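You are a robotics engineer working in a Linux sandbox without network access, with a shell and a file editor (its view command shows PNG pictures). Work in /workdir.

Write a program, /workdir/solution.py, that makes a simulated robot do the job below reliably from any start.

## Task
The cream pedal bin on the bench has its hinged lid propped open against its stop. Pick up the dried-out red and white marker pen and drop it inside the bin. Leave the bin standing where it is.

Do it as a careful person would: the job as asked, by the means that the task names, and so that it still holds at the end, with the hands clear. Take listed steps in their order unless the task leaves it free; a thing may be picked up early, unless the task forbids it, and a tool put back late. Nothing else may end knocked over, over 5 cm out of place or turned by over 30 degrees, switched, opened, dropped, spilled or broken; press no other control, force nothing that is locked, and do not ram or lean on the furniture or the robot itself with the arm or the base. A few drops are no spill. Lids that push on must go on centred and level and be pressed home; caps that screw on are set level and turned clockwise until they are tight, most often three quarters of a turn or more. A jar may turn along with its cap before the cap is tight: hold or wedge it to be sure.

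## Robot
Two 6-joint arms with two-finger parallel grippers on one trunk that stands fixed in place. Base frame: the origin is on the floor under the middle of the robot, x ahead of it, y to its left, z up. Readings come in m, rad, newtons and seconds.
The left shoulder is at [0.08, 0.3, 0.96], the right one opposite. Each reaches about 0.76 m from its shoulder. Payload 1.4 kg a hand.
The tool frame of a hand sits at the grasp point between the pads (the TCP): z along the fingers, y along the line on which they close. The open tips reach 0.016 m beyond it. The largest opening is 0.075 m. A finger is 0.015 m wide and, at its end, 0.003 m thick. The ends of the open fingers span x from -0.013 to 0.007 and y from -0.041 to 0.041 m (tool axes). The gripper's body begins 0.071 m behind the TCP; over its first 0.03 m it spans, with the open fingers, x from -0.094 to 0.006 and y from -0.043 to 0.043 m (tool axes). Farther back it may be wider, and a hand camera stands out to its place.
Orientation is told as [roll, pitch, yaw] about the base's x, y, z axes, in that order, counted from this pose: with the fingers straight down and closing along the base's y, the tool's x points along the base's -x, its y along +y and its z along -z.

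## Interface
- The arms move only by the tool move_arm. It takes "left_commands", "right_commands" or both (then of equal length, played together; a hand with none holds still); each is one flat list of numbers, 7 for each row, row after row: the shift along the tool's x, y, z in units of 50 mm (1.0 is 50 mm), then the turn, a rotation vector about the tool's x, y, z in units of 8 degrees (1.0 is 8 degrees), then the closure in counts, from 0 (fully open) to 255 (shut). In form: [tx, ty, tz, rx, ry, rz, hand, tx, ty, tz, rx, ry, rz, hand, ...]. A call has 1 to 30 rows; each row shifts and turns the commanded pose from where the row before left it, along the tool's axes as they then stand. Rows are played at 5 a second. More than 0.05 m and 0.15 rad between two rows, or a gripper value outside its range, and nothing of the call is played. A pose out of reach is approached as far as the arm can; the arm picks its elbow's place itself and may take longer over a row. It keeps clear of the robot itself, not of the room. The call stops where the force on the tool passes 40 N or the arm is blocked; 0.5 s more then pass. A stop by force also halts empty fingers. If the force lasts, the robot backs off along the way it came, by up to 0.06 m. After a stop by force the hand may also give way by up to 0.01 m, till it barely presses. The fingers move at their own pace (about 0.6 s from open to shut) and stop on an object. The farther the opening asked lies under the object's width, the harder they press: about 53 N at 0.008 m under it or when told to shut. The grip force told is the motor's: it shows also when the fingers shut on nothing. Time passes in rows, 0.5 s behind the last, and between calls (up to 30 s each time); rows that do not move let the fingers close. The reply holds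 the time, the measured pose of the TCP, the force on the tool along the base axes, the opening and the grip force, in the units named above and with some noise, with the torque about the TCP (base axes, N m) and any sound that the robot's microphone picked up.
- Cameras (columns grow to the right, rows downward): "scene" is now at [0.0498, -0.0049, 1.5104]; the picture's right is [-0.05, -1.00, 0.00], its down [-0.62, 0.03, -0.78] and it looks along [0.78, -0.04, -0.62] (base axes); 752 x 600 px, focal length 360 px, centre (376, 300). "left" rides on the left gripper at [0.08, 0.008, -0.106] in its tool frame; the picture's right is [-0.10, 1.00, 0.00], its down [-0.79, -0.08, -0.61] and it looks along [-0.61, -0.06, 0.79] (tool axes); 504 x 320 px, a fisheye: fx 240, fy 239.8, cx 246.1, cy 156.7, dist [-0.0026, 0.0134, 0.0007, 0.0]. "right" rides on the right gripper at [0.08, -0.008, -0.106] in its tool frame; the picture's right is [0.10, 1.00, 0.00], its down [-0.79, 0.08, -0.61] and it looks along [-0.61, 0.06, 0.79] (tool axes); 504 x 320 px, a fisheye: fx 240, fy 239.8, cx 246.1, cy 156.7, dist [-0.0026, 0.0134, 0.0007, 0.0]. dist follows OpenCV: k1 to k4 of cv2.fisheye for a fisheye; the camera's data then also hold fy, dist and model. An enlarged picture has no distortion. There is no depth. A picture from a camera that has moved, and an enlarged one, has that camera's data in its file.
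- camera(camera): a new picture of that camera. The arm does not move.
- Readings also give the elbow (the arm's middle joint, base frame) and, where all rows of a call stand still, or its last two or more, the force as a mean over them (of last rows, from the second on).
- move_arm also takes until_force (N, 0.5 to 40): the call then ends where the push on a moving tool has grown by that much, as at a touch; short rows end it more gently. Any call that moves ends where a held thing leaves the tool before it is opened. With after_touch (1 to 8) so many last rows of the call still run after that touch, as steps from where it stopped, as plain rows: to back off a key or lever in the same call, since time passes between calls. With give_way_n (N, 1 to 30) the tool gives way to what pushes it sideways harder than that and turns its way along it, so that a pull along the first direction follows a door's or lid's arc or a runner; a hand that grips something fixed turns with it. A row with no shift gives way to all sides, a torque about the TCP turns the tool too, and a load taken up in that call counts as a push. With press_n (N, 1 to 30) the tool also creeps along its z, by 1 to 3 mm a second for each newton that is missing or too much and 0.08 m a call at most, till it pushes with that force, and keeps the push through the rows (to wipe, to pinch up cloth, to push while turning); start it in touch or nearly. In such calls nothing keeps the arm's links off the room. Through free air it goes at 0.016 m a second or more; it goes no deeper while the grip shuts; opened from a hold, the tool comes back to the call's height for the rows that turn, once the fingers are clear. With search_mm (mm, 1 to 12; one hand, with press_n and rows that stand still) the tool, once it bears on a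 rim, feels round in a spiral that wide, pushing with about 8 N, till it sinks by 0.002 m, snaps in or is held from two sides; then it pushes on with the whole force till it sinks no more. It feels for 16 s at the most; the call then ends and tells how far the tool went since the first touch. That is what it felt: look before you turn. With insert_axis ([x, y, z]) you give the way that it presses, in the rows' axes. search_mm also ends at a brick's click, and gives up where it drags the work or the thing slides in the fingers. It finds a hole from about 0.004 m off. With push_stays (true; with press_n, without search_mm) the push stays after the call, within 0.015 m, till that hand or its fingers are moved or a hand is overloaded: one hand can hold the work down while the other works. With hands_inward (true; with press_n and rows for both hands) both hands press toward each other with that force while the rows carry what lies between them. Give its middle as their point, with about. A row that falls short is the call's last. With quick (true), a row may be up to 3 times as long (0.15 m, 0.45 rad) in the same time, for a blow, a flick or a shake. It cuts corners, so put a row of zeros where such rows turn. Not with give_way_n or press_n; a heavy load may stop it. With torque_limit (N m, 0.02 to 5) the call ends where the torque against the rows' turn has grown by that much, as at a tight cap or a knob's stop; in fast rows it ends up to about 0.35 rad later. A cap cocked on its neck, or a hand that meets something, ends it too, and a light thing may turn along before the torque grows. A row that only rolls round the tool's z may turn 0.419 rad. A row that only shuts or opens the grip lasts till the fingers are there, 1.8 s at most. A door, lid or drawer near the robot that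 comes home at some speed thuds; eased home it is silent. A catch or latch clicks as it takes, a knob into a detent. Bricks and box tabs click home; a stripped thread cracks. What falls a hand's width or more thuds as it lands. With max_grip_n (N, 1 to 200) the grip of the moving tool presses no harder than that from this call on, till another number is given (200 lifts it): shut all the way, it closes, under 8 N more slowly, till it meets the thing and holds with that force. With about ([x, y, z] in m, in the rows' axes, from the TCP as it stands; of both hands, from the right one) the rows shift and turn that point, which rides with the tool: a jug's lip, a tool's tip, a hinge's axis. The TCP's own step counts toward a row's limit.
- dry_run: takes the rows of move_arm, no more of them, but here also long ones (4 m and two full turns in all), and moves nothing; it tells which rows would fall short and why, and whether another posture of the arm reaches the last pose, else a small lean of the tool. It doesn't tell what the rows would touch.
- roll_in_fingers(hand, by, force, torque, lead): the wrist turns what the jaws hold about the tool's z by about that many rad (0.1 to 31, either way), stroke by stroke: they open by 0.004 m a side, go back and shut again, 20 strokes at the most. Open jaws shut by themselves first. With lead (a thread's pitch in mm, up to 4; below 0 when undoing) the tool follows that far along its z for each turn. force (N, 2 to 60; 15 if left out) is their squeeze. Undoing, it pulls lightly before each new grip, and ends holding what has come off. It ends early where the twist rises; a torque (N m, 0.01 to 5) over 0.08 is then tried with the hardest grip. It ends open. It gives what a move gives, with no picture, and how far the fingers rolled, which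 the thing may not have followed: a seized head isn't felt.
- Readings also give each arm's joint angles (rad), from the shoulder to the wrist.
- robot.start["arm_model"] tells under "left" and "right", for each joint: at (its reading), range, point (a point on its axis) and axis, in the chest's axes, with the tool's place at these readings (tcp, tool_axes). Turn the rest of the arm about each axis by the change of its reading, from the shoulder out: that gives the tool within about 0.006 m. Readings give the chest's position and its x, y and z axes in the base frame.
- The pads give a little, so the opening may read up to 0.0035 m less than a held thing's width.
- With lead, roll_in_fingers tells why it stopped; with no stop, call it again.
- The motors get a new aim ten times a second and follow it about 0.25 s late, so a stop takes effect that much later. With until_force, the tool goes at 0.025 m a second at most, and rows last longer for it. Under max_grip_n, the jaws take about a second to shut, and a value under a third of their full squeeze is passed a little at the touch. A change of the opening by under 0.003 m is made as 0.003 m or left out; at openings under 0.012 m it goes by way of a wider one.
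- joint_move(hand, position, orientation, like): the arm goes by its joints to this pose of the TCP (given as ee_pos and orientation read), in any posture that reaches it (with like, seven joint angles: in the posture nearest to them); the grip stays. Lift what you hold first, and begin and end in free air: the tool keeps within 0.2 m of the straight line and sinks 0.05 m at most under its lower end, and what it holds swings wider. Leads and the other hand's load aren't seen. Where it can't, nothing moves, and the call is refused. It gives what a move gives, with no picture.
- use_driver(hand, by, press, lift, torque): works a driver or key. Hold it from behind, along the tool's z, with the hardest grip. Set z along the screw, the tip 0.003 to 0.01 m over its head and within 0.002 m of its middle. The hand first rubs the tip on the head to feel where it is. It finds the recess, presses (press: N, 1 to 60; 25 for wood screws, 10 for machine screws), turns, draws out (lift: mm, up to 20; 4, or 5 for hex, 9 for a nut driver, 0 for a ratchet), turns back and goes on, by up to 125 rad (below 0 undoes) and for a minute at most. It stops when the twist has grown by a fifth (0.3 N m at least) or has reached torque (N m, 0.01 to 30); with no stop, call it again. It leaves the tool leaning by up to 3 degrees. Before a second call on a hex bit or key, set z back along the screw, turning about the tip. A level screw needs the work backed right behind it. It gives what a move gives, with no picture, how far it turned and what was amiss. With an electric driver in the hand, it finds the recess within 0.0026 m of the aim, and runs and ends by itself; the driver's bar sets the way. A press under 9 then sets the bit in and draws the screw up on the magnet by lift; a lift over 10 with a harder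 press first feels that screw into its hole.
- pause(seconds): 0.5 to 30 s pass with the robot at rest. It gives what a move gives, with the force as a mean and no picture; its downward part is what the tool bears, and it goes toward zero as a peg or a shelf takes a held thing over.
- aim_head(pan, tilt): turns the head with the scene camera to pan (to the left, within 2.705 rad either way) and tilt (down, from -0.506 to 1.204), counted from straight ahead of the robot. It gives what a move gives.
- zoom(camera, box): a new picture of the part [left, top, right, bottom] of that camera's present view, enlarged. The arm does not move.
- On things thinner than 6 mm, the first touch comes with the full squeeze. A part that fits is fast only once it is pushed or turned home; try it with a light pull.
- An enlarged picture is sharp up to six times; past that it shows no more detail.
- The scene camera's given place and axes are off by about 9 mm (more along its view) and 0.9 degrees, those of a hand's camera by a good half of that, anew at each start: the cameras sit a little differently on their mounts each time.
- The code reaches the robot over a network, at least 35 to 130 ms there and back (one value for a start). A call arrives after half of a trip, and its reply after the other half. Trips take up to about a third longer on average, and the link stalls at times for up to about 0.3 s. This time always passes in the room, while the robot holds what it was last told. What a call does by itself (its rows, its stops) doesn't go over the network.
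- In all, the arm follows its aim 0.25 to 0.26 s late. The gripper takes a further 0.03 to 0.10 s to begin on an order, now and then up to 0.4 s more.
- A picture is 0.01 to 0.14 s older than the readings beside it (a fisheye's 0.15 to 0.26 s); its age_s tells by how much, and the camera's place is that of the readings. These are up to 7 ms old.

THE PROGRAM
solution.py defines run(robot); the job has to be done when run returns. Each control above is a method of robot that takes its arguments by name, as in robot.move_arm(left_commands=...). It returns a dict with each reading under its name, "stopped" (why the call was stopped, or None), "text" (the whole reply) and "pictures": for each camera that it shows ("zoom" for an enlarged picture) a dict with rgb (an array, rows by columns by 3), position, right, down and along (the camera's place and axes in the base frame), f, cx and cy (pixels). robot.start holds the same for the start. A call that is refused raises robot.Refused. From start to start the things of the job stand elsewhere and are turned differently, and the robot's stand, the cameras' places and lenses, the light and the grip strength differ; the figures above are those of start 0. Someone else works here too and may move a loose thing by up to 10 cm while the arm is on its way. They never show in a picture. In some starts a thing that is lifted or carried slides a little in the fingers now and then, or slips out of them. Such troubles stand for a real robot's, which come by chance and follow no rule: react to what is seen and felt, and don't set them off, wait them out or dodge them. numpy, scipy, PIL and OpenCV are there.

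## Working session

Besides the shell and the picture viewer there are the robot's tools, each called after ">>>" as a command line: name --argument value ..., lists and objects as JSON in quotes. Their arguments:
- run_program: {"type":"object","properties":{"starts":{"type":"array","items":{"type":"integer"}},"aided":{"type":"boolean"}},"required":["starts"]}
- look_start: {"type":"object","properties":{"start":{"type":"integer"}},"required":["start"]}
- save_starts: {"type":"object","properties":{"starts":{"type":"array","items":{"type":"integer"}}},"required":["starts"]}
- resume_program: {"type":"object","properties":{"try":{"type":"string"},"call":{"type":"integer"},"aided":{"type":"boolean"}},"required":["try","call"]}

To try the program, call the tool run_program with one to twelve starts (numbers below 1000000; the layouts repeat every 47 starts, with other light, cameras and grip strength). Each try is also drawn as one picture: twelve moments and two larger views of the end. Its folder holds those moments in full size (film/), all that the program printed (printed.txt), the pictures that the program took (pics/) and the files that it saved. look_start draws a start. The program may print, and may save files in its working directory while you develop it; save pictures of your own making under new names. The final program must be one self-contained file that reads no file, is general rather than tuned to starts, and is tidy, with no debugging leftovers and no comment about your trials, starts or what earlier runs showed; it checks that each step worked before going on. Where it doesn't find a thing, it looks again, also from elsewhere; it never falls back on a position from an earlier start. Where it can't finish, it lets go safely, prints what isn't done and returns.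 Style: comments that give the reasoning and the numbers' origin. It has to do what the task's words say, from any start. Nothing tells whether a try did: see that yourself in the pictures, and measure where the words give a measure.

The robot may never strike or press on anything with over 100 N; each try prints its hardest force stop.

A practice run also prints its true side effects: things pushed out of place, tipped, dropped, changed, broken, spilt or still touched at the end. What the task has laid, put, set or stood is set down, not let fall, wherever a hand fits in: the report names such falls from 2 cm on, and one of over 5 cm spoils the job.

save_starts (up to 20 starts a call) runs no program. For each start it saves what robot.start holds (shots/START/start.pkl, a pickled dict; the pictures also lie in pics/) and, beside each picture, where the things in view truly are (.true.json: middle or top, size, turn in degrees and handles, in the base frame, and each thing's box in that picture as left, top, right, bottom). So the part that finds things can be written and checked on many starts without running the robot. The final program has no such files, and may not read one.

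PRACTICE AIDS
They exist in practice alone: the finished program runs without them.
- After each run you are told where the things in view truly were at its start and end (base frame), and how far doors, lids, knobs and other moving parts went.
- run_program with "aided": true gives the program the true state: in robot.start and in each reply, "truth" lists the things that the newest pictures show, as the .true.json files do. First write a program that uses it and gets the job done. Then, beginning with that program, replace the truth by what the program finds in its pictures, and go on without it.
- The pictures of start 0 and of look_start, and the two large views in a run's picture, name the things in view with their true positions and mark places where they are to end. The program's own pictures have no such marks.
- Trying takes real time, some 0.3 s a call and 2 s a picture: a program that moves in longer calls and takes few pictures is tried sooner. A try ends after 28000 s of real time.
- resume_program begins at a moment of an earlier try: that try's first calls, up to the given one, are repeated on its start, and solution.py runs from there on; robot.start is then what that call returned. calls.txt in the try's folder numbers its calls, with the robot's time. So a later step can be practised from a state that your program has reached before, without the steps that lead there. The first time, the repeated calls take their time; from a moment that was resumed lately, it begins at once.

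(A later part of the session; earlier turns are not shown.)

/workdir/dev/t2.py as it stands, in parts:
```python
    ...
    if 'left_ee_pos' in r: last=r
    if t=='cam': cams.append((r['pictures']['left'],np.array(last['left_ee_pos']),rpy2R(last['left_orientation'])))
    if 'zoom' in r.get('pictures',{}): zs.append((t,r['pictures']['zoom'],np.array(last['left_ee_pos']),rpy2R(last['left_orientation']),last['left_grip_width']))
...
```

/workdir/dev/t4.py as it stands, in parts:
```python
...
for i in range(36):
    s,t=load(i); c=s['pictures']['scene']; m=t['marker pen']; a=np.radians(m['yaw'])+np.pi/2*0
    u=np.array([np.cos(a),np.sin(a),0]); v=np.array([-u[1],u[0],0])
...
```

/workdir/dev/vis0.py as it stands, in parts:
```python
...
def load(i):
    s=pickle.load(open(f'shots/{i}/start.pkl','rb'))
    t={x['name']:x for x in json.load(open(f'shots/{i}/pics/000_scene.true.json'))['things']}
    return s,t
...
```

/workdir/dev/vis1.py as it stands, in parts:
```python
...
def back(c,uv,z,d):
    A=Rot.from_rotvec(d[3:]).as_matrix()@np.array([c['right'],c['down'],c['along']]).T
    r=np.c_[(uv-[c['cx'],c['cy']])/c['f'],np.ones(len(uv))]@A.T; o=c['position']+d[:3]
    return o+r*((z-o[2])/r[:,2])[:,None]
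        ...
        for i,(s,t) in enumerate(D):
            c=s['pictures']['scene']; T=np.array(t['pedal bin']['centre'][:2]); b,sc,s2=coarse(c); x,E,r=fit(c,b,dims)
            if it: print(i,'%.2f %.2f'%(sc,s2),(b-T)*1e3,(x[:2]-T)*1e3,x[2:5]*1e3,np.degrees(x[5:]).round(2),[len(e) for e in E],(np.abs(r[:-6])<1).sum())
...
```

View /workdir/dev/o.png

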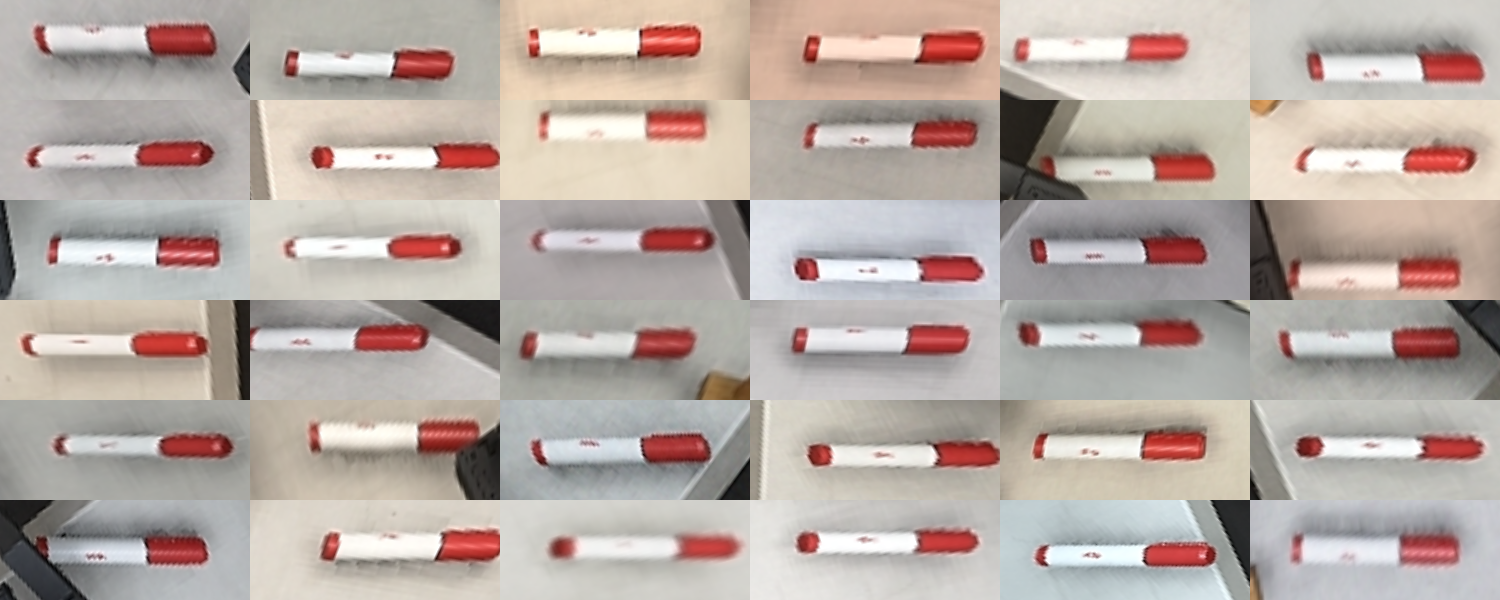

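```bash
cd /workdir; cat > dev/core.py <<'E'
"""Pick up the red and white marker pen and drop it into the open pedal bin."""
import cv2
import numpy as np
from scipy import ndimage
from scipy.optimize import least_squares
from scipy.spatial.transform import Rotation

UP = np.array([0.0, 0.0, 1.0])

BENCH_Z = 0.86
PEN_HALF, PEN_RADIUS = 0.0675, 0.009
CAP_AT, PLUG_AT = 0.044, -0.063
PEN_Z = BENCH_Z + PEN_RADIUS
RIM_Z, BIN_RADIUS, MOUTH_RADIUS = BENCH_Z + 0.35, 0.125, 0.114
BAND_RADIUS, RIM_BAND_Z, FOOT_BAND_Z = 0.123, BENCH_Z + 0.343, BENCH_Z + 0.036

MAX_OPENING, TIP = 0.075, 0.016
GRASP_OPENING, RELEASE_OPENING = 0.052, 0.05


class Setback(Exception):
    """A step did not work; the job is taken up again from a fresh look."""


def turn(axes, *angles):
    """Matrices of turns about the named moving axes; the angles may be arrays."""
    return Rotation.from_euler(axes, np.stack(np.broadcast_arrays(*angles), -1)).as_matrix()


def heading(angle):
    return np.stack([np.cos(angle), np.sin(angle), np.zeros_like(angle)], -1)


def grid(*values):
    return [a.ravel() for a in np.meshgrid(*values, indexing="ij")]


def norm(v):
    return np.linalg.norm(v, axis=-1)


def chain(a, b, radius, count):
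    return np.c_[np.linspace(a, b, count), np.full(count, radius)]


# ---------------------------------------------------------------- pictures

class View:
    def __init__(self, picture):
        rgb = picture["rgb"].astype(np.float32) + 1
        grey = rgb.mean(2)
        self.rgb = rgb / np.median(rgb[grey > np.percentile(grey, 55)], axis=0)
        self.grey = self.rgb.mean(2)
        self.origin = np.array(picture["position"], float)
        self.axes = np.column_stack([picture["right"], picture["down"], picture["along"]])
        self.focal = np.array([picture["f"], picture.get("fy", picture["f"])])
        self.centre = np.array([picture["cx"], picture["cy"]])
        self.dist = picture["dist"] if picture.get("model") == "fisheye" else None

    def _stretch(self, angle):
        return 1 + sum(k * angle ** (2 * i + 2) for i, k in enumerate(self.dist))

    def project(self, points):
        local = (points - self.origin) @ self.axes
        side = np.maximum(norm(local[..., :2]), 1e-9)
        if self.dist is None:
            scale = 1 / np.maximum(local[..., 2], 1e-3)
        else:
            angle = np.arctan2(side, local[..., 2])
            scale = angle * self._stretch(angle) / side
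        return local[..., :2] * scale[..., None] * self.focal + self.centre

    def rays(self, pixels):
        xy = (np.asarray(pixels, float) - self.centre) / self.focal
        side = np.maximum(norm(xy), 1e-9)[..., None]
        angle = np.arctan(side)
        if self.dist is not None:
            for _ in range(6):
                angle = side / self._stretch(angle)
        return np.concatenate([xy / side * np.sin(angle), np.cos(angle)], -1) @ self.axes.T

    def on_level(self, pixels, z):
        rays = self.rays(pixels)
        return self.origin + rays * ((z - self.origin[2]) / np.minimum(rays[..., 2:], -1e-3))

    def sample(self, image, points, outside=0.0):
        pixels = self.project(points)
        return ndimage.map_coordinates(image, [pixels[..., 1], pixels[..., 0]], order=1, cval=outside)

    def nudged(self, rise, tilt, pivot):
        other = object.__new__(View)
        other.__dict__.update(self.__dict__)
        error = Rotation.from_rotvec([*tilt, 0]).as_matrix()
        other.origin = pivot + error @ (self.origin - pivot) + rise * UP
        other.axes = error @ self.axes
        return other


def red_blobs(view):
    r, g, b = view.rgb.transpose(2, 0, 1)
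    red = (r > 1.6 * g) & (r > 0.25) & (np.abs(g - b) < 0.35 * (r - g))
    _, _, stats, middles = cv2.connectedComponentsWithStats(red.astype(np.uint8))
    return red, [(middles[i], stats[i, cv2.CC_STAT_AREA]) for i in range(1, len(stats))
                 if stats[i, cv2.CC_STAT_AREA] >= 3]


def find_pen(view, slack):
    red, blobs = red_blobs(view)
    red = red.astype(np.float32)
    white = view.rgb.min(2)
    places = [view.on_level(pixel, PEN_Z) for pixel, _ in blobs]
    areas = [n * (norm(p - view.origin) / view.focal[0]) ** 2 for p, (_, n) in zip(places, blobs)]
    best, best_cost = None, np.inf
    for i, cap in enumerate(places):
        if not 2e-4 < areas[i] < 2.5e-3:
            continue
        for j, plug in enumerate(places):
            stretch = abs(norm(cap - plug) / (CAP_AT - PLUG_AT) - 1)
            if stretch > slack or not 0.02 < areas[j] / areas[i] < 0.9:
                continue
            line = np.linspace(plug, cap, 21)
            across = np.cross(UP, cap - plug) / norm(cap - plug)
            sides = np.concatenate([line + 0.028 * across, line - 0.028 * across])
            ground = np.percentile(view.sample(white, sides), 60)
            barrel = np.mean(view.sample(white, line[3:14]) > max(0.85 * ground, 0.6))
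            capped = np.mean(view.sample(red, line[18:]))
            cost = stretch + (1 - barrel) + (1 - capped) + 3 * np.mean(view.sample(red, sides))
            if barrel > 0.55 and cost < min(best_cost, 0.8):
                best, best_cost = np.array([blobs[i][0], blobs[j][0]]), cost
    return best


def pen_from_ends(cap, plug):
    axis = (cap - plug) / norm(cap - plug)
    return (cap + plug) / 2 - axis * (CAP_AT + PLUG_AT) / 2, axis


def pen_from_hand(view, tcp):
    pixels = find_pen(view, slack=0.35)
    if pixels is None:
        return None

    def ends(x):
        return view.nudged(x[0], x[1:], tcp).on_level(pixels, PEN_Z)

    def misfit(x):
        cap, plug = ends(x)
        return np.r_[(norm(cap - plug) - (CAP_AT - PLUG_AT)) / 0.002, x[0] / 0.006, x[1:] / 0.05]

    return pen_from_ends(*ends(least_squares(misfit, np.zeros(3), x_scale=0.01).x))


def find_mouth(view):
    step = 0.005
    xs, ys = np.arange(0.2, 1.1, step), np.arange(-0.8, 0.8, step)
    top = view.sample(view.grey, np.stack(np.broadcast_arrays(xs[:, None], ys, RIM_Z), -1), outside=0.5)
    k = np.arange(-44, 45) * step
    radius = np.hypot(k[:, None], k)
    mouth = radius < 0.108
    wall = (np.hypot(k[:, None] + 0.055, k) < 0.11) & (radius > 0.15)
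    score = (cv2.filter2D(np.float32(top < 0.35), -1, mouth / mouth.sum())
             * cv2.filter2D(np.float32(top > 0.65), -1, wall / wall.sum()))
    i, j = np.unravel_index(score.argmax(), score.shape)
    return np.array([xs[i], ys[j], 0]) if score[i, j] > 0.78 else None


def band_edge(view, middle, z, way, span):
    toward = view.origin - middle
    around = np.arctan2(toward[1], toward[0]) + np.radians(np.linspace(-72, 72, 49))
    heights = z + way * np.arange(-span, span, 0.001)
    points = middle + BAND_RADIUS * heading(around)[:, None] + heights[:, None] * UP
    edge = []
    for levels, pixels in zip(view.sample(view.grey, points), view.project(points)):
        cream = np.median(levels[:8])
        k = np.argmax(levels < 0.62 * cream)
        if k > 0 and cream > 0.5 and levels.min() < 0.5 * cream:
            part = (levels[k - 1] - 0.62 * cream) / (levels[k - 1] - levels[k])
            edge.append(pixels[k - 1] + part * (pixels[k] - pixels[k - 1]))
    return np.reshape(edge, (-1, 2))


def find_bin(view):
    middle = find_mouth(view)
    if middle is None:
        return None
    x = np.r_[middle[:2], np.zeros(3)]

    def corrected(x):
        return view.nudged(x[2], x[3:], view.origin)

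    def misfit(x):
        off = [norm(corrected(x).on_level(edge, z)[:, :2] - x[:2]) - BAND_RADIUS for edge, z in edges]
        return np.r_[np.concatenate(off) / 0.002, x[2] / 0.007, x[3:] / 0.009]

    for span in (0.045, 0.02):
        edges = [(band_edge(corrected(x), np.r_[x[:2], 0], z, way, span), z)
                 for z, way in ((RIM_BAND_Z, 1), (FOOT_BAND_Z, -1))]
        x = least_squares(misfit, x, loss="cauchy", x_scale=0.01).x
    if np.sum(np.abs(misfit(x)[:-3]) < 1) < 45:
        return None
    return np.r_[x[:2], 0], corrected(x)


# ---------------------------------------------------------------- obstacles

class Room:
    CELL = 0.01
    CORNER = np.array([0.2, -0.8, BENCH_Z + 0.005])
    SHAPE = (85, 160, 40)

    def __init__(self, view, bin_middle, pen):
        self.bin = bin_middle
        self.offset = np.zeros(3)
        cells = self.CORNER + self.CELL * np.moveaxis(np.indices(self.SHAPE), 0, -1)
        beside = cells[:, np.abs(cells[0, :, 0, 1] - bin_middle[1] - 0.3) < 0.15, 0]
        profile = np.median(view.sample(view.grey, beside), axis=1)
        ahead = cells[2:, 0, 0, 0]
        step = np.where(ahead < bin_middle[0], profile[2:] - profile[:-2], 0)
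        self.edge = ahead[step.argmax()] + self.CELL

        on_bench = cells[:, :, 0][(cells[:, :, 0, 0] > self.edge) & (cells[:, :, 0, 0] < self.edge + 0.2)]
        bench = [np.nanmedian(view.sample(view.rgb[..., c], on_bench, np.nan)) for c in range(3)]
        colour = cv2.GaussianBlur(view.rgb / np.float32(bench), (0, 0), 1.0)
        high, low = colour.max(2), colour.min(2)
        thing = np.uint8((low < 0.72 * high) | (high < 0.45))
        if pen is not None:
            ends = view.project(pen[0] + np.outer([-PEN_HALF, PEN_HALF], pen[1])).round().astype(int)
            width = int(0.036 * view.focal[0] / norm(pen[0] - view.origin))
            cv2.line(thing, tuple(ends[0]), tuple(ends[1]), 0, width)
        thing = cv2.morphologyEx(thing, cv2.MORPH_CLOSE, np.ones((9, 9)))
        self.thing = thing = cv2.dilate(thing, np.ones((3, 3)))
        solid = np.logical_and.accumulate(view.sample(np.float32(thing), cells) > 0.3, axis=2)
        solid &= (cells[..., 0] > self.edge) & (cells[..., 2] < BENCH_Z + 0.24)
        solid &= norm(cells[..., :2] - bin_middle[:2]) > BIN_RADIUS + 0.015
        self.solid = solid
        self.distance = (ndimage.distance_transform_edt(~solid) - 0.5) * self.CELL

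    def clearance(self, balls):
        points, radii = balls[..., :3] - self.offset, balls[..., 3]
        index = np.moveaxis((points - self.CORNER) / self.CELL, -1, 0)
        things = ndimage.map_coordinates(self.distance, index, order=1, mode="nearest")
        x, y, z = np.moveaxis(points - self.bin, -1, 0)
        out, over = np.hypot(x, y) - BIN_RADIUS, z - RIM_Z
        body = np.hypot(np.maximum(out, 0), np.maximum(over, 0)) + np.minimum(np.maximum(out, over), 0)
        lid = norm(np.maximum(np.stack([0.1 - x, np.abs(y) - 0.16, -over], -1), 0))
        return (np.minimum(np.minimum(things, body), lid) - radii).min(-1)


# ---------------------------------------------------------------- the arm

def hand_balls(opening):
    half = opening / 2
    side = np.vstack([
        chain((0.004, half + 0.001, 0.013), (0.002, half + 0.018, -0.062), 0.004, 6),
        chain((-0.010, half + 0.001, 0.013), (-0.082, half + 0.018, -0.062), 0.004, 7),
        chain((-0.002, half + 0.014, -0.066), (-0.08, half + 0.014, -0.066), 0.01, 5),
        chain((-0.003, 0.034, -0.082), (-0.085, 0.034, -0.082), 0.012, 5)])
    return np.vstack([side, side * [1, -1, 1, 1],
                      [[-0.085, 0, -0.09, 0.018]],
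                      chain((-0.044, 0, -0.105), (-0.044, 0, -0.18), 0.033, 4),
                      chain((0.0, 0, -0.137), (0.06, 0, -0.124), 0.009, 4),
                      [[0.089, 0, -0.118, 0.021]]])


class Arm:
    SHOULDER, UPPER, FORE, WRIST = 0.02, 0.264, np.array([-0.06, 0, 0.245]), 0.074
    TO_TCP = np.array([0.044, 0, 0.1663])
    LOW = np.array([-1.6, -0.6, 0.38, -1.48, -1.45, -2.0])
    HIGH = np.array([1.6, 2.0, 2.9, 1.48, 1.45, 2.0])

    def __init__(self, robot, side):
        self.robot, self.side = robot, side
        self.outward = 1 if side == "left" else -1
        self.base = np.array([0.06, 0.3 * self.outward, 0.96])
        self.opening = MAX_OPENING
        self.reply = robot.start
        self.aim = self.pose()

    def forward(self, q):
        azimuth, shoulder, elbow, pitch, yaw, roll = np.moveaxis(q, -1, 0)
        at_elbow = self.base + self.SHOULDER * heading(azimuth) + self.UPPER * turn("ZY", azimuth, shoulder)[..., 2]
        at_wrist = at_elbow + turn("ZY", azimuth, shoulder + elbow) @ self.FORE
        link = turn("ZY", azimuth, shoulder + elbow + pitch)
        at_hand = at_wrist + self.WRIST * link[..., 2]
        axes = link @ turn("XZ", yaw, roll)
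        links = [(at_wrist + (at_elbow - at_wrist) * part, 0.045) for part in (0, 0.25, 0.5, 0.75)]
        links += [(at_hand - out * link[..., 0], 0.04) for out in (0.04, 0.07)]
        links += [(at_wrist - 0.05 * link[..., 0], 0.04)]
        balls = np.stack([np.concatenate([p, np.full_like(p[..., :1], r)], -1) for p, r in links], -2)
        return at_hand + axes @ self.TO_TCP, axes, balls

    def inverse(self, tcp, axes):
        hand = tcp - axes @ self.TO_TCP - self.base
        azimuth = np.arctan2(hand[..., 1], hand[..., 0])
        lean, yaw, roll = Rotation.from_matrix(turn("Z", -azimuth) @ axes).as_euler("YXZ").T
        lean = (lean + np.pi / 2) % (2 * np.pi) - np.pi / 2
        out = norm(hand[..., :2]) - self.SHOULDER - self.WRIST * np.sin(lean)
        up = hand[..., 2] - self.WRIST * np.cos(lean)
        fore = norm(self.FORE)
        cosine = (out ** 2 + up ** 2 - self.UPPER ** 2 - fore ** 2) / (2 * self.UPPER * fore)
        bend = np.arccos(np.clip(cosine, -1, 1))
        shoulder = np.arctan2(out, up) - np.arctan2(fore * np.sin(bend), self.UPPER + fore * np.cos(bend))
        elbow = bend - np.arctan2(self.FORE[0], self.FORE[2])
        return np.stack([azimuth, shoulder, elbow, lean - shoulder - elbow, yaw, roll], -1)

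    def allows(self, q, margin=0.0):
        return np.all((q > self.LOW + margin) & (q < self.HIGH - margin), -1)

    def balls(self, q, in_tool):
        tcp, axes, links = self.forward(q)
        points = tcp[..., None, :] + in_tool[:, :3] @ np.swapaxes(axes, -1, -2)
        radii = np.broadcast_to(in_tool[:, 3:], points.shape[:-1] + (1,))
        return np.concatenate([np.concatenate([points, radii], -1), links], -2)

    def read(self, name):
        return np.array(self.reply[f"{self.side}_{name}"])

    def pose(self):
        return self.read("ee_pos"), Rotation.from_euler("xyz", self.read("orientation")).as_matrix() * [-1, 1, -1]

    def look(self):
        return View(self.robot.camera(camera=self.side)["pictures"][self.side])

    def play(self, poses, openings=None, **options):
        rows = []
        for k, (tcp, axes) in enumerate(poses):
            if openings is not None:
                self.opening = openings[k]
            before, frame = self.aim
            rows.append([*(frame.T @ (tcp - before) / 0.05),
                         *Rotation.from_matrix(frame.T @ axes).as_rotvec(degrees=True) / 8,
                         round(255 * (1 - self.opening / MAX_OPENING))])
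            self.aim = tcp, axes
        for first in range(0, len(rows), 30):
            commands = [float(value) for row in rows[first:first + 30] for value in row]
            self.reply = self.robot.move_arm(**{f"{self.side}_commands": commands}, **options)
            DBG.move(self)
            if self.reply["stopped"]:
                self.aim = self.pose()
                return False
        return True

    def follow(self, waypoints, step=0.03):
        poses, here = [], self.inverse(*self.aim)
        for there in waypoints:
            tcp, axes, _ = self.forward(np.linspace(here, there, 21))
            turns = Rotation.from_matrix(np.swapaxes(axes[:-1], 1, 2) @ axes[1:]).magnitude()
            count = int(np.ceil(20 * max(norm(np.diff(tcp, axis=0)).max() / step, turns.max() / 0.13, 0.01)))
            poses += zip(*self.forward(np.linspace(here, there, count + 1)[1:])[:2])
            here = there
        if not self.play(poses + [poses[-1]] * 2):
            raise Setback(f"the arm was stopped: {self.reply['stopped']}")

    def shift(self, by, step=0.02, **options):
        tcp, axes = self.aim
        count = max(1, int(np.ceil(norm(by) / step)))
        poses = [(tcp + by * (k + 1) / count, axes) for k in range(count)]
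        return self.play(poses + ([] if options else [poses[-1]] * 2), **options)

    def set_opening(self, opening, rows=4):
        self.opening = opening
        return self.play([self.aim] * rows)


# ---------------------------------------------------------------- planning

def pen_balls(held):
    middle, axis = held
    return chain(middle - (PEN_HALF - 0.006) * axis, middle + (PEN_HALF - 0.006) * axis, 0.01, 7)


def route(arm, room, goal, in_tool, carrying=False):
    start = arm.inverse(*arm.aim)
    spread = np.array([0.2, 0.25, 0.35, 0.35, 0.2, 0.5])
    random = np.random.default_rng(0)
    vias = start + (goal - start) * random.uniform(0, 1, (300, 6)) + spread * random.normal(size=(300, 6)) * random.uniform(0, 1, (300, 1))
    vias = np.vstack([(start + goal) / 2, vias[arm.allows(vias)]])
    parts = np.linspace(0, 1, 13)[1:, None, None]
    paths = np.concatenate([start + (vias - start) * parts, vias + (goal - vias) * parts])
    balls = arm.balls(paths.reshape(-1, 6), in_tool)
    gap = np.minimum(room.clearance(balls), (balls[..., 2] - balls[..., 3]).min(-1) - BENCH_Z).reshape(24, -1)
    cost = 0.1 * (norm(vias - start) + norm(goal - vias)) + 400 * np.sum(np.maximum(0.045 - gap, 0) ** 2, 0)
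    if carrying:
        ahead = arm.forward(paths.reshape(-1, 6))[0][:, 0].reshape(24, -1)
        cost += 10 * np.mean(np.maximum(room.edge + 0.12 - ahead, 0), 0)
    best = cost.argmin()
    DBG.note('route', 'gap', gap[:, best].min(), 'ends', gap[0, best], gap[-1, best], 'cost', cost[best], cost[0])
    if gap[:, best].min() < min(0.005, gap[0, best], gap[-1, best]):
        raise Setback("no free way for the arm")
    return [vias[best], goal]


HOVER = 0.075


def plan_grasp(arm, room, pen, like=None):
    middle, axis = pen
    yaw = np.arctan2(axis[1], axis[0])
    flip, along, pitch, lean, skew = grid([0, np.pi], [-0.03, -0.02, -0.01, 0], np.radians(np.arange(-20, 46, 5)),
                                          np.radians(np.arange(-45, 46, 3)), np.radians([-20, -10, 0, 10, 20]))
    axes = turn("ZXY", yaw + flip + skew, lean, np.pi - pitch)
    way = -heading(yaw + flip)
    grip = middle - along[:, None] * way
    depth = (PEN_RADIUS - (PEN_RADIUS + 0.003) * np.abs(axes[:, 2, 1]) - 0.01 * np.abs(axes[:, 2, 0])) / -axes[:, 2, 2]
    tcp = grip + (depth - TIP)[:, None] * axes[..., 2]
    q, q_hover = arm.inverse(tcp, axes), arm.inverse(tcp - HOVER * axes[..., 2], axes)
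    cost = ((lean / 0.25) ** 2 + (pitch / 0.7) ** 2 + (skew / 0.25) ** 2 + 0.3 * (along / 0.03) ** 2
            + 2 * np.maximum(0.75 - q[:, 2], 0) + 0.1 * q[:, 5] ** 2)
    if like is not None:
        cost += 2 * norm(q - like)
    fit = np.flatnonzero(arm.allows(q) & arm.allows(q_hover))
    if not len(fit):
        return None
    fit = fit[np.argsort(cost[fit])[:4000]]
    hand = hand_balls(GRASP_OPENING)
    balls = arm.balls(q[fit], hand)
    gap = np.minimum(room.clearance(balls), room.clearance(arm.balls((q[fit] + q_hover[fit]) / 2, hand)))
    behind = np.r_[hand[:, 2] < -0.05, np.ones(balls.shape[1] - len(hand), bool)]
    gap = np.minimum(gap, (balls[:, behind, 2] - balls[:, behind, 3]).min(1) - BENCH_Z + 0.01)
    total = cost[fit] + (np.maximum(0.04 - gap, 0) / 0.012) ** 2
    k = total.argmin()
    best = fit[k]
    DBG.note('grasp', arm.side, 'along', along[best], 'pitch/lean/skew', np.degrees([pitch[best], lean[best], skew[best]]), 'gap', gap[k], 'cost', total[k], 'q', q[best])
    if gap[k] < 0:
        return None
    held = axes[best].T @ (middle - tcp[best]), axes[best].T @ way[best]
    return dict(q=q[best], hover=q_hover[best], tcp=tcp[best], axes=axes[best], held=held, cost=total[k], gap=gap[k])


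def plan_drop(arm, room, held):
    toward = room.bin + room.offset - arm.base
    azimuth = np.arctan2(toward[1], toward[0])
    short, height, pitch, roll = grid(np.arange(0.02, 0.101, 0.005), np.arange(0.03, 0.181, 0.01),
                                      np.radians(np.arange(-10, 36, 5)), np.radians([-40, -30, -15, 0, 15, 30, 40]))
    axes = turn("ZYZ", azimuth, np.pi / 2 - pitch, roll)
    tcp = room.bin + room.offset - short[:, None] * heading(azimuth) + (RIM_Z + height[:, None]) * UP
    q = arm.inverse(tcp, axes)
    fit = arm.allows(q)
    if not fit.any():
        return None
    q, tcp, axes, roll = q[fit], tcp[fit], axes[fit], roll[fit]
    gap = room.clearance(arm.balls(q, np.vstack([hand_balls(RELEASE_OPENING), pen_balls(held)])))
    middle, axis = tcp + axes @ held[0], axes @ held[1]
    lower = middle - PEN_HALF * np.sign(axis[:, 2:]) * axis
    margin = MOUTH_RADIUS - np.maximum(*(norm((p - room.bin - room.offset)[:, :2]) for p in (middle, lower)))
    cost = ((np.maximum(0.075 - margin, 0) / 0.02) ** 2 + (np.maximum(0.03 - gap, 0) / 0.008) ** 2
            + (roll / 0.6) ** 2 + (lower[:, 2] - RIM_Z) / 0.1)
    k = cost.argmin()
    DBG.note('drop', 'D', norm(toward[:2]), 'margin', margin[k], 'gap', gap[k], 'roll', np.degrees(roll[k]), 'pitch', np.degrees(np.arcsin(axes[k, 2, 2])), 'tcp', tcp[k], 'q', q[k])
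    return dict(q=q[k], tcp=tcp[k], axes=axes[k], margin=margin[k], gap=gap[k])
E
cat > dev/dbg.py <<'E'


import pickle
class Dbg:
    def __init__(s): s.log=[]; s.quiet=False; s.truth={}
    def note(s,*a):
        if not s.quiet: print(*[np.round(x,4) if isinstance(x,(float,np.ndarray,np.floating)) else x for x in a])
    def move(s,arm):
        r=arm.reply; p,R=arm.pose()
        extra=[l for l in r['text'].split('\n') if not l.startswith(('left','right','chest','head','time'))]
        s.note('  t',r['time'],'pos',p,'err',((p-arm.aim[0])*1e3).round(1),Rotation.from_matrix(R@arm.aim[1].T).as_rotvec(degrees=True).round(1),'F',arm.read('contact_force'),'w',arm.read('grip_width'),r['stopped'] or '',extra or '')
    def wrap(s,robot):
        class W:
            start=robot.start; Refused=robot.Refused
            def __getattr__(w,name):
                def f(**k):
                    r=getattr(robot,name)(**k); s.log.append((name,k,r)); return r
                return f
        s.log.append(('start',{},robot.start))
        return W()
    def true(s,name):
        for t in s.log[-1][2].get('truth',[]) if not isinstance(s.log[-1][2].get('truth'),dict) else s.log[-1][2]['truth'].get('things',[]):
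            if t['name']==name: return t
    def save(s): pickle.dump(s.log,open('log.pkl','wb'))
DBG=Dbg()
np.set_printoptions(precision=4,suppress=True,linewidth=200)
E
cat > dev/t5.py <<'E'
import pickle,json,time
exec(open('dev/core.py').read()+open('dev/dbg.py').read())
class Rb: pass
ims=[];E=[]
for i in range(36):
    s=pickle.load(open(f'shots/{i}/start.pkl','rb')); t={x['name']:x for x in json.load(open(f'shots/{i}/pics/000_scene.true.json'))['things']}
    t0=time.time(); v=View(s['pictures']['scene']); b,v2=find_bin(v); px=find_pen(v2,0.2)
    if px is None: print(i,'no pen'); continue
    pen=pen_from_ends(*v2.on_level(px,PEN_Z)); m=t['marker pen']; room=Room(v2,b,pen)
    e=np.r_[(b-t['pedal bin']['centre'])[:2],(pen[0]-m['centre'])[:2],norm(np.diff(v2.on_level(px,PEN_Z),axis=0))[0]]*1e3; E.append(e)
    print(i,e.round(0),((np.degrees(np.arctan2(pen[1][1],pen[1][0]))-m['yaw']+180)%360-180).round(1),'edge',(room.edge-t['rubber stamp']['centre'][0]).round(3),'%.1fs'%(time.time()-t0))
    r=Rb(); r.start=s; arm=Arm(r,'left'); g=plan_grasp(arm,room,pen)
    if g: plan_drop(arm,room,g['held'])
    h=room.solid.sum(2)[::-1,::-1]; im=cv2.applyColorMap(np.uint8(h*10),cv2.COLORMAP_JET)[:, 15:115]; im=cv2.resize(im,None,fx=3,fy=3,interpolation=0); ims.append(im)
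    cv2.putText(im,str(i),(5,20),0,0.6,(255,255,255),1)
E=np.array(E); print(E.mean(0),E.std(0))
ims+= [ims[0]*0]*(36-len(ims))
cv2.imwrite('dev/o.png',np.vstack([np.hstack(ims[k:k+6]) for k in range(0,36,6)]))
E
time python3 dev/t5.py
```

```text
0 [ -8.   3.  -4.   2. 111.] 0.5 edge -0.131 0.3s
grasp left along -0.03 pitch/lean/skew [20. 18. 20.] gap 0.0267 cost 5.3017 q [-0.1817  0.9806  0.8076  0.9644 -0.2621  0.196 ]
drop D 0.7087 margin 0.0561 gap 0.0288 roll 0.0 pitch 5.0 tcp [ 0.6077 -0.0383  1.28  ] q [-0.5533  0.7152  0.4902  0.2781  0.      0.    ]
1 [ -3.   7.  -2.   8. 109.] 0.2 edge -0.131 0.2s
grasp left along 0.0 pitch/lean/skew [0. 0. 0.] gap 0.0551 cost 0.1752 q [-0.0865  0.5828  1.4852  1.0736  0.      1.3237]
drop D 0.53 margin 0.0792 gap 0.0282 roll 0.0 pitch -10.0 tcp [0.4902 0.0451 1.31  ] q [-0.5349  0.2957  0.7063  0.7433  0.     -0.    ]
2 [ -5.  -2.  -0.  -1. 109.] -3.7 edge -0.131 0.2s
grasp left along -0.01 pitch/lean/skew [  0. -12. -10.] gap 0.023 cost 3.5476 q [-0.2484  0.7384  1.2399  0.9573 -0.038  -1.7505]
drop D 0.672 margin 0.0571 gap 0.0288 roll 0.0 pitch 5.0 tcp [ 0.5621 -0.041   1.3   ] q [-0.5965  0.5114  0.7457  0.2264  0.      0.    ]
3 [ -7.   3.  -3.   4. 110.] 0.1 edge -0.131 0.2s
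grasp left along -0.01 pitch/lean/skew [ 5. 12.  0.] gap 0.0419 cost 0.9655 q [-0.3143  0.9288  0.8865  1.1089  0.0645  1.4656]
drop D 0.7098 margin 0.0532 gap 0.0268 roll 15.0 pitch 10.0 tcp [ 0.6047 -0.0356  1.3   ] q [-0.5764  0.6496  0.6204  0.1262 -0.0239  0.266 ]
4 [-10.  -8.  -4.  -7. 109.] -1.4 edge -0.121 0.2s
grasp left along 0.0 pitch/lean/skew [0. 0. 0.] gap 0.0517 cost 0.2417 q [-0.4272  0.7284  1.2447  1.1685  0.     -1.5546]
drop D 0.6624 margin 0.061 gap 0.0277 roll 15.0 pitch 5.0 tcp [ 0.516  -0.0936  1.32  ] q [-0.7384  0.5822  0.5371  0.3642 -0.0262  0.2641]
5 [ 16.  -6.  27.  -3. 110.] 0.4 edge -0.341 0.2s
grasp left along 0.0 pitch/lean/skew [30. 15.  0.] gap 0.0348 cost 2.252 q [-0.2814  1.1282  0.5612  0.8736  0.0414  0.5552]
drop D 0.7607 margin 0.0261 gap 0.0244 roll 0.0 pitch 20.0 tcp [ 0.6124 -0.0804  1.3   ] q [-0.603   0.7593  0.6107 -0.1482  0.      0.    ]
6 [ -4.  -4.   7.  -2. 114.] -1.1 edge -0.131 0.2s
grasp left along -0.03 pitch/lean/skew [30.  3.  0.] gap 0.0259 cost 2.3399 q [-0.2554  0.8972  0.9499  0.9786 -0.4278 -0.799 ]
drop D 0.6737 margin 0.0523 gap 0.027 roll 0.0 pitch 0.0 tcp [ 0.5712 -0.0485  1.28  ] q [-0.5983  0.6359  0.5303  0.4046  0.      0.    ]
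7 [ -0.   3.   6.   5. 111.] -0.6 edge -0.111 0.2s
grasp left along 0.0 pitch/lean/skew [ 5. -6.  0.] gap 0.0346 cost 0.4204 q [-0.4261  0.8369  1.041   1.135   0.0448 -0.5453]
drop D 0.6247 margin 0.0672 gap 0.0269 roll 0.0 pitch 0.0 tcp [ 0.4838 -0.0883  1.32  ] q [-0.7417  0.5353  0.4982  0.5373  0.     -0.    ]
8 [-15.   1. -11.   1. 108.] 1.4 edge -0.131 0.2s
grasp left along -0.01 pitch/lean/skew [ 5. 15.  0.] gap 0.0351 cost 1.4063 q [-0.3365  0.989   0.7844  1.1054 -0.0843  0.953 ]
drop D 0.6768 margin 0.0597 gap 0.0288 roll 0.0 pitch 5.0 tcp [ 0.5524 -0.063   1.3   ] q [-0.6353  0.5449  0.6913  0.2473  0.      0.    ]
9 [-16.  -8.  -8.  -7. 109.] -0.8 edge -0.141 0.2s
grasp left along 0.0 pitch/lean/skew [ 5. -6.  0.] gap 0.043 cost 0.4439 q [-0.3304  0.8291  1.0541  1.1554 -0.0893 -1.5903]
drop D 0.6957 margin 0.0529 gap 0.0268 roll -15.0 pitch 10.0 tcp [ 0.5498 -0.0894  1.31  ] q [-0.6467  0.5842  0.6858  0.1263  0.0247 -0.2661]
10 [  4.   8.  11.  10. 109.] -0.1 edge -0.111 0.2s
grasp left along 0.0 pitch/lean/skew [ 10.   3. -10.] gap 0.0249 cost 2.198 q [-0.1959  0.5783  1.4687  0.9148  0.0296  0.4544]
drop D 0.6322 margin 0.0709 gap 0.0281 roll 0.0 pitch 10.0 tcp [ 0.5341 -0.0378  1.36  ] q [-0.619   0.5469  0.4912  0.3582  0.      0.    ]
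11 [ -0.  -7.  11.  -4. 111.] -0.2 edge -0.121 0.2s
grasp left along 0.0 pitch/lean/skew [-15.  12.   0.] gap 0.0539 cost 1.2438 q [-0.3719  1.0591  0.7196  1.0904 -0.1952  1.8472]
drop D 0.7237 margin 0.0656 gap 0.028 roll -40.0 pitch 10.0 tcp [ 0.5855 -0.1055  1.29  ] q [-0.6001  0.8219  0.3925  0.1816  0.0563 -0.7081]
12 [ -5.  -7.   1.  -5. 108.] 0.2 edge -0.121 0.2s
grasp left along -0.03 pitch/lean/skew [ 10.  -9. -10.] gap 0.0333 cost 1.9002 q [-0.3377  0.8364  1.0334  1.171  -0.2118 -1.8619]
drop D 0.7043 margin 0.0568 gap 0.0288 roll 0.0 pitch 5.0 tcp [ 0.565 -0.092  1.28 ] q [-0.6601  0.6668  0.5774  0.2393 -0.      0.    ]
13 [ 15.  -3.  28.  -3. 114.] -0.9 edge -0.111 0.2s
grasp left along -0.02 pitch/lean/skew [30. -9.  0.] gap 0.0361 cost 1.2254 q [-0.3192  1.0183  0.7526  0.8486 -0.1629 -0.5816]
drop D 0.7316 margin 0.0449 gap 0.0219 roll -15.0 pitch 10.0 tcp [ 0.6308 -0.0443  1.28  ] q [-0.5197  0.8171  0.4081  0.171   0.0226 -0.2658]
14 no pen
15 [  0.  12.   5.  14. 113.] -0.3 edge -0.131 0.2s
grasp left along -0.01 pitch/lean/skew [10. -3.  0.] gap 0.0385 cost 0.1628 q [-0.2909  0.9172  0.8877  1.1545  0.0006 -0.29  ]
drop D 0.6271 margin 0.0731 gap 0.0281 roll 0.0 pitch 10.0 tcp [ 0.5305 -0.0343  1.36  ] q [-0.6177  0.4988  0.5739  0.3236  0.      0.    ]
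16 [ -7.   2.  -2.   2. 109.] -0.2 edge -0.331 0.2s
grasp left along 0.0 pitch/lean/skew [15. -3.  0.] gap 0.0349 cost 0.3739 q [-0.3787  0.9738  0.7817  1.1527  0.1304  0.3005]
drop D 0.6971 margin 0.0622 gap 0.0282 roll -30.0 pitch 35.0 tcp [ 0.5662 -0.087   1.39  ] q [-0.6068  0.79    0.4443 -0.2748  0.0376 -0.5499]
17 [  8.  -0.  16.   4. 109.] -0.8 edge 0.019 0.2s
grasp left along -0.01 pitch/lean/skew [15.  3.  0.] gap 0.0492 cost 0.3337 q [-0.1806  0.9065  0.9019  1.1643  0.2077  1.0799]
drop D 0.6554 margin 0.0813 gap 0.0285 roll 0.0 pitch 25.0 tcp [ 0.5941 -0.0056  1.39  ] q [-0.5197  0.6885  0.4123  0.0337  0.     -0.    ]
18 [  1.   8.   9.   7. 114.] 0.2 edge -0.391 0.2s
grasp left along 0.0 pitch/lean/skew [15. -9. 20.] gap 0.0269 cost 3.9567 q [-0.2284  1.0597  0.6276  1.1521 -0.0364 -0.6653]
drop D 0.7406 margin 0.0469 gap 0.0217 roll -15.0 pitch 15.0 tcp [ 0.6101 -0.0746  1.3   ] q [-0.5748  0.8014  0.4439  0.0636  0.0223 -0.2678]
19 [ -8.  18.  -3.  20. 112.] -0.0 edge -0.341 0.2s
grasp left along -0.03 pitch/lean/skew [0. 0. 0.] gap 0.0252 cost 2.1457 q [-0.248   0.6788  1.3285  1.1344  0.      1.8294]
drop D 0.6872 margin 0.056 gap 0.0285 roll 0.0 pitch 0.0 tcp [ 0.5611 -0.0689  1.28  ] q [-0.6346  0.678   0.4541  0.4387  0.      0.    ]
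20 [  1. -11.   9. -11. 110.] -1.1 edge -0.111 0.2s
grasp left along 0.0 pitch/lean/skew [-10.  12. -10.] gap 0.041 cost 1.6711 q [-0.3545  1.0653  0.6798  1.1707 -0.1526  1.671 ]
drop D 0.7113 margin 0.0548 gap 0.0268 roll -15.0 pitch 10.0 tcp [ 0.567  -0.0927  1.3   ] q [-0.6348  0.6632  0.5967  0.1364  0.0238 -0.266 ]
21 [  2.   6.   4.   6. 109.] -0.6 edge -0.291 0.2s
grasp left along 0.0 pitch/lean/skew [ 0. -9.  0.] gap 0.0432 cost 0.6504 q [-0.3172  0.8838  0.9764  1.1244 -0.0044 -1.5987]
drop D 0.7017 margin 0.0527 gap 0.0268 roll 15.0 pitch 10.0 tcp [ 0.5669 -0.077   1.31  ] q [-0.6643  0.6335  0.6016  0.1611 -0.0243  0.2661]
22 [-26.  -6. -20.  -7. 110.] -0.7 edge -0.141 0.2s
grasp left along -0.03 pitch/lean/skew [30. -3.  0.] gap 0.0404 cost 0.9053 q [-0.5793  0.6743  1.3644  0.5773 -0.0205 -0.1397]
drop D 0.7199 margin 0.0478 gap 0.0261 roll -30.0 pitch 5.0 tcp [ 0.5507 -0.1412  1.27  ] q [-0.6875  0.8115  0.3858  0.2862  0.0446 -0.5275]
23 [-14.  -2.  -7.  -3. 111.] -0.5 edge -0.141 0.2s
grasp left along 0.0 pitch/lean/skew [10. 15. 20.] gap 0.0295 cost 3.88 q [-0.2978  0.867   0.9951  1.0711 -0.2359  0.1606]
drop D 0.6332 margin 0.0652 gap 0.0289 roll -15.0 pitch 0.0 tcp [ 0.5316 -0.0345  1.31  ] q [-0.5894  0.4784  0.655   0.4374  0.0276 -0.2618]
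24 [ -2.   3.   4.   3. 114.] 0.6 edge -0.351 0.2s
grasp left along -0.01 pitch/lean/skew [25.  0.  0.] gap 0.0374 cost 0.5074 q [-0.2433  0.9783  0.7925  1.0211 -0.2665 -0.6255]
drop D 0.7009 margin 0.0566 gap 0.0282 roll -30.0 pitch 35.0 tcp [ 0.5675 -0.0831  1.39  ] q [-0.6007  0.7715  0.4789 -0.291   0.0377 -0.55  ]
25 [  4.  13.   5.  12. 108.] -0.3 edge -0.401 0.2s
grasp left along 0.0 pitch/lean/skew [  5. -12. -10.] gap -0.0029 cost 14.3498 q [-0.0748  0.9158  0.9074  1.1536 -0.1563 -1.934 ]
26 [ -6.  -2.   3.  -4. 111.] -1.9 edge -0.121 0.3s
grasp left along -0.01 pitch/lean/skew [20.  3.  0.] gap 0.0401 cost 0.3357 q [-0.3814  0.9818  0.7774  1.0344  0.0593  0.3139]
drop D 0.7049 margin 0.0446 gap 0.0248 roll 0.0 pitch 10.0 tcp [ 0.5618 -0.0889  1.3   ] q [-0.6592  0.6129  0.6765  0.1068  0.      0.    ]
27 [-12.   1.  -8.   2. 111.] -0.5 edge -0.131 0.2s
grasp left along -0.03 pitch/lean/skew [ 35. -12.   0.] gap 0.0306 cost 2.4095 q [-0.6187  0.5109  1.6703  0.3387 -0.1694 -0.586 ]
drop D 0.6618 margin 0.071 gap 0.0285 roll 0.0 pitch 25.0 tcp [ 0.4957 -0.1295  1.39  ] q [-0.7782  0.6405  0.5004 -0.0065  0.      0.    ]
28 [ -5.   5.   3.   9. 109.] 0.0 edge -0.321 0.2s
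grasp left along 0.0 pitch/lean/skew [0. 6. 0.] gap 0.0377 cost 0.3702 q [-0.3821  0.8212  1.0838  1.1369 -0.0321  1.2599]
drop D 0.6969 margin 0.0521 gap 0.0268 roll -15.0 pitch 10.0 tcp [ 0.5603 -0.0778  1.31  ] q [-0.6218  0.5931  0.6708  0.1323  0.0246 -0.2661]
29 [ 15.   3.  20.   7. 114.] 0.6 edge -0.111 0.2s
grasp left along -0.01 pitch/lean/skew [25. -3.  0.] gap 0.0541 cost 0.5335 q [-0.2573  1.0098  0.7354  1.0133 -0.2204 -0.6203]
drop D 0.7544 margin 0.035 gap 0.0222 roll 0.0 pitch 15.0 tcp [ 0.6193 -0.0769  1.29  ] q [-0.593   0.8538  0.3838  0.0714  0.      0.    ]
30 [ -1.   4.   1.   3. 108.] 1.7 edge 0.009 0.2s
grasp left along -0.01 pitch/lean/skew [5. 0. 0.] gap 0.0446 cost 0.0834 q [-0.2189  0.7836  1.1342  1.1512  0.0484  0.5872]
drop D 0.6454 margin 0.0618 gap 0.027 roll 0.0 pitch 0.0 tcp [0.5721 0.0061 1.3   ] q [-0.5211  0.5191  0.6313  0.4205  0.      0.    ]
31 [ -2.  14.  -0.  16. 110.] -0.0 edge -0.121 0.2s
grasp left along 0.0 pitch/lean/skew [-10.  21. -10.] gap 0.0535 cost 3.4171 q [-0.4165  1.1613  0.5307  1.0675 -0.1353  1.6718]
drop D 0.7635 margin 0.0509 gap 0.0261 roll 40.0 pitch 20.0 tcp [ 0.609  -0.1155  1.29  ] q [-0.7021  0.9149  0.4072 -0.1009 -0.051   0.7167]
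32 [ -0.   2.   8.   6. 115.] -0.0 edge -0.121 0.2s
grasp left along -0.01 pitch/lean/skew [30. -3.  0.] gap 0.0383 cost 0.7582 q [-0.1651  1.0281  0.7203  0.9506 -0.294  -0.6532]
drop D 0.7157 margin 0.0362 gap 0.0248 roll 0.0 pitch 10.0 tcp [ 0.6109 -0.0367  1.3   ] q [-0.5486  0.7154  0.4961  0.1848  0.      0.    ]
33 [ 10. -11.  16.  -9. 111.] -0.4 edge -0.101 0.2s
grasp left along 0.0 pitch/lean/skew [ 10. -12.   0.] gap 0.0337 cost 1.0923 q [-0.4134  0.9313  0.8753  1.0674  0.0487 -0.7102]
drop D 0.6416 margin 0.0698 gap 0.0309 roll 0.0 pitch 10.0 tcp [ 0.4907 -0.0982  1.36  ] q [-0.7462  0.6067  0.3826  0.407   0.      0.    ]
34 [ -2.   2.   6.   2. 112.] -0.7 edge -0.111 0.2s
grasp left along 0.0 pitch/lean/skew [ 5. -3.  0.] gap 0.0479 cost 0.1253 q [-0.3873  0.7994  1.1057  1.1384 -0.0273 -0.8119]
drop D 0.695 margin 0.0523 gap 0.0268 roll 15.0 pitch 10.0 tcp [ 0.5178 -0.1256  1.31  ] q [-0.774   0.5792  0.6941  0.1229 -0.0247  0.2662]
35 [  8.   1.  11.   1. 109.] -0.0 edge -0.371 0.2s
grasp left along 0.0 pitch/lean/skew [10. 21.  0.] gap 0.0377 cost 2.8629 q [-0.3091  1.1502  0.4975  1.0919 -0.0443  1.0422]
drop D 0.7499 margin 0.0459 gap 0.0244 roll -30.0 pitch 20.0 tcp [ 0.6126 -0.0787  1.3   ] q [-0.5568  0.752   0.6478 -0.1784  0.0413 -0.5386]
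[ -2.0883   1.1417   3.9758   2.1676 110.725 ] [8.8482 6.8733 9.8978 7.0284 2.0516]
real	0m18.307s
user	0m16.979s
sys	0m1.382s
```

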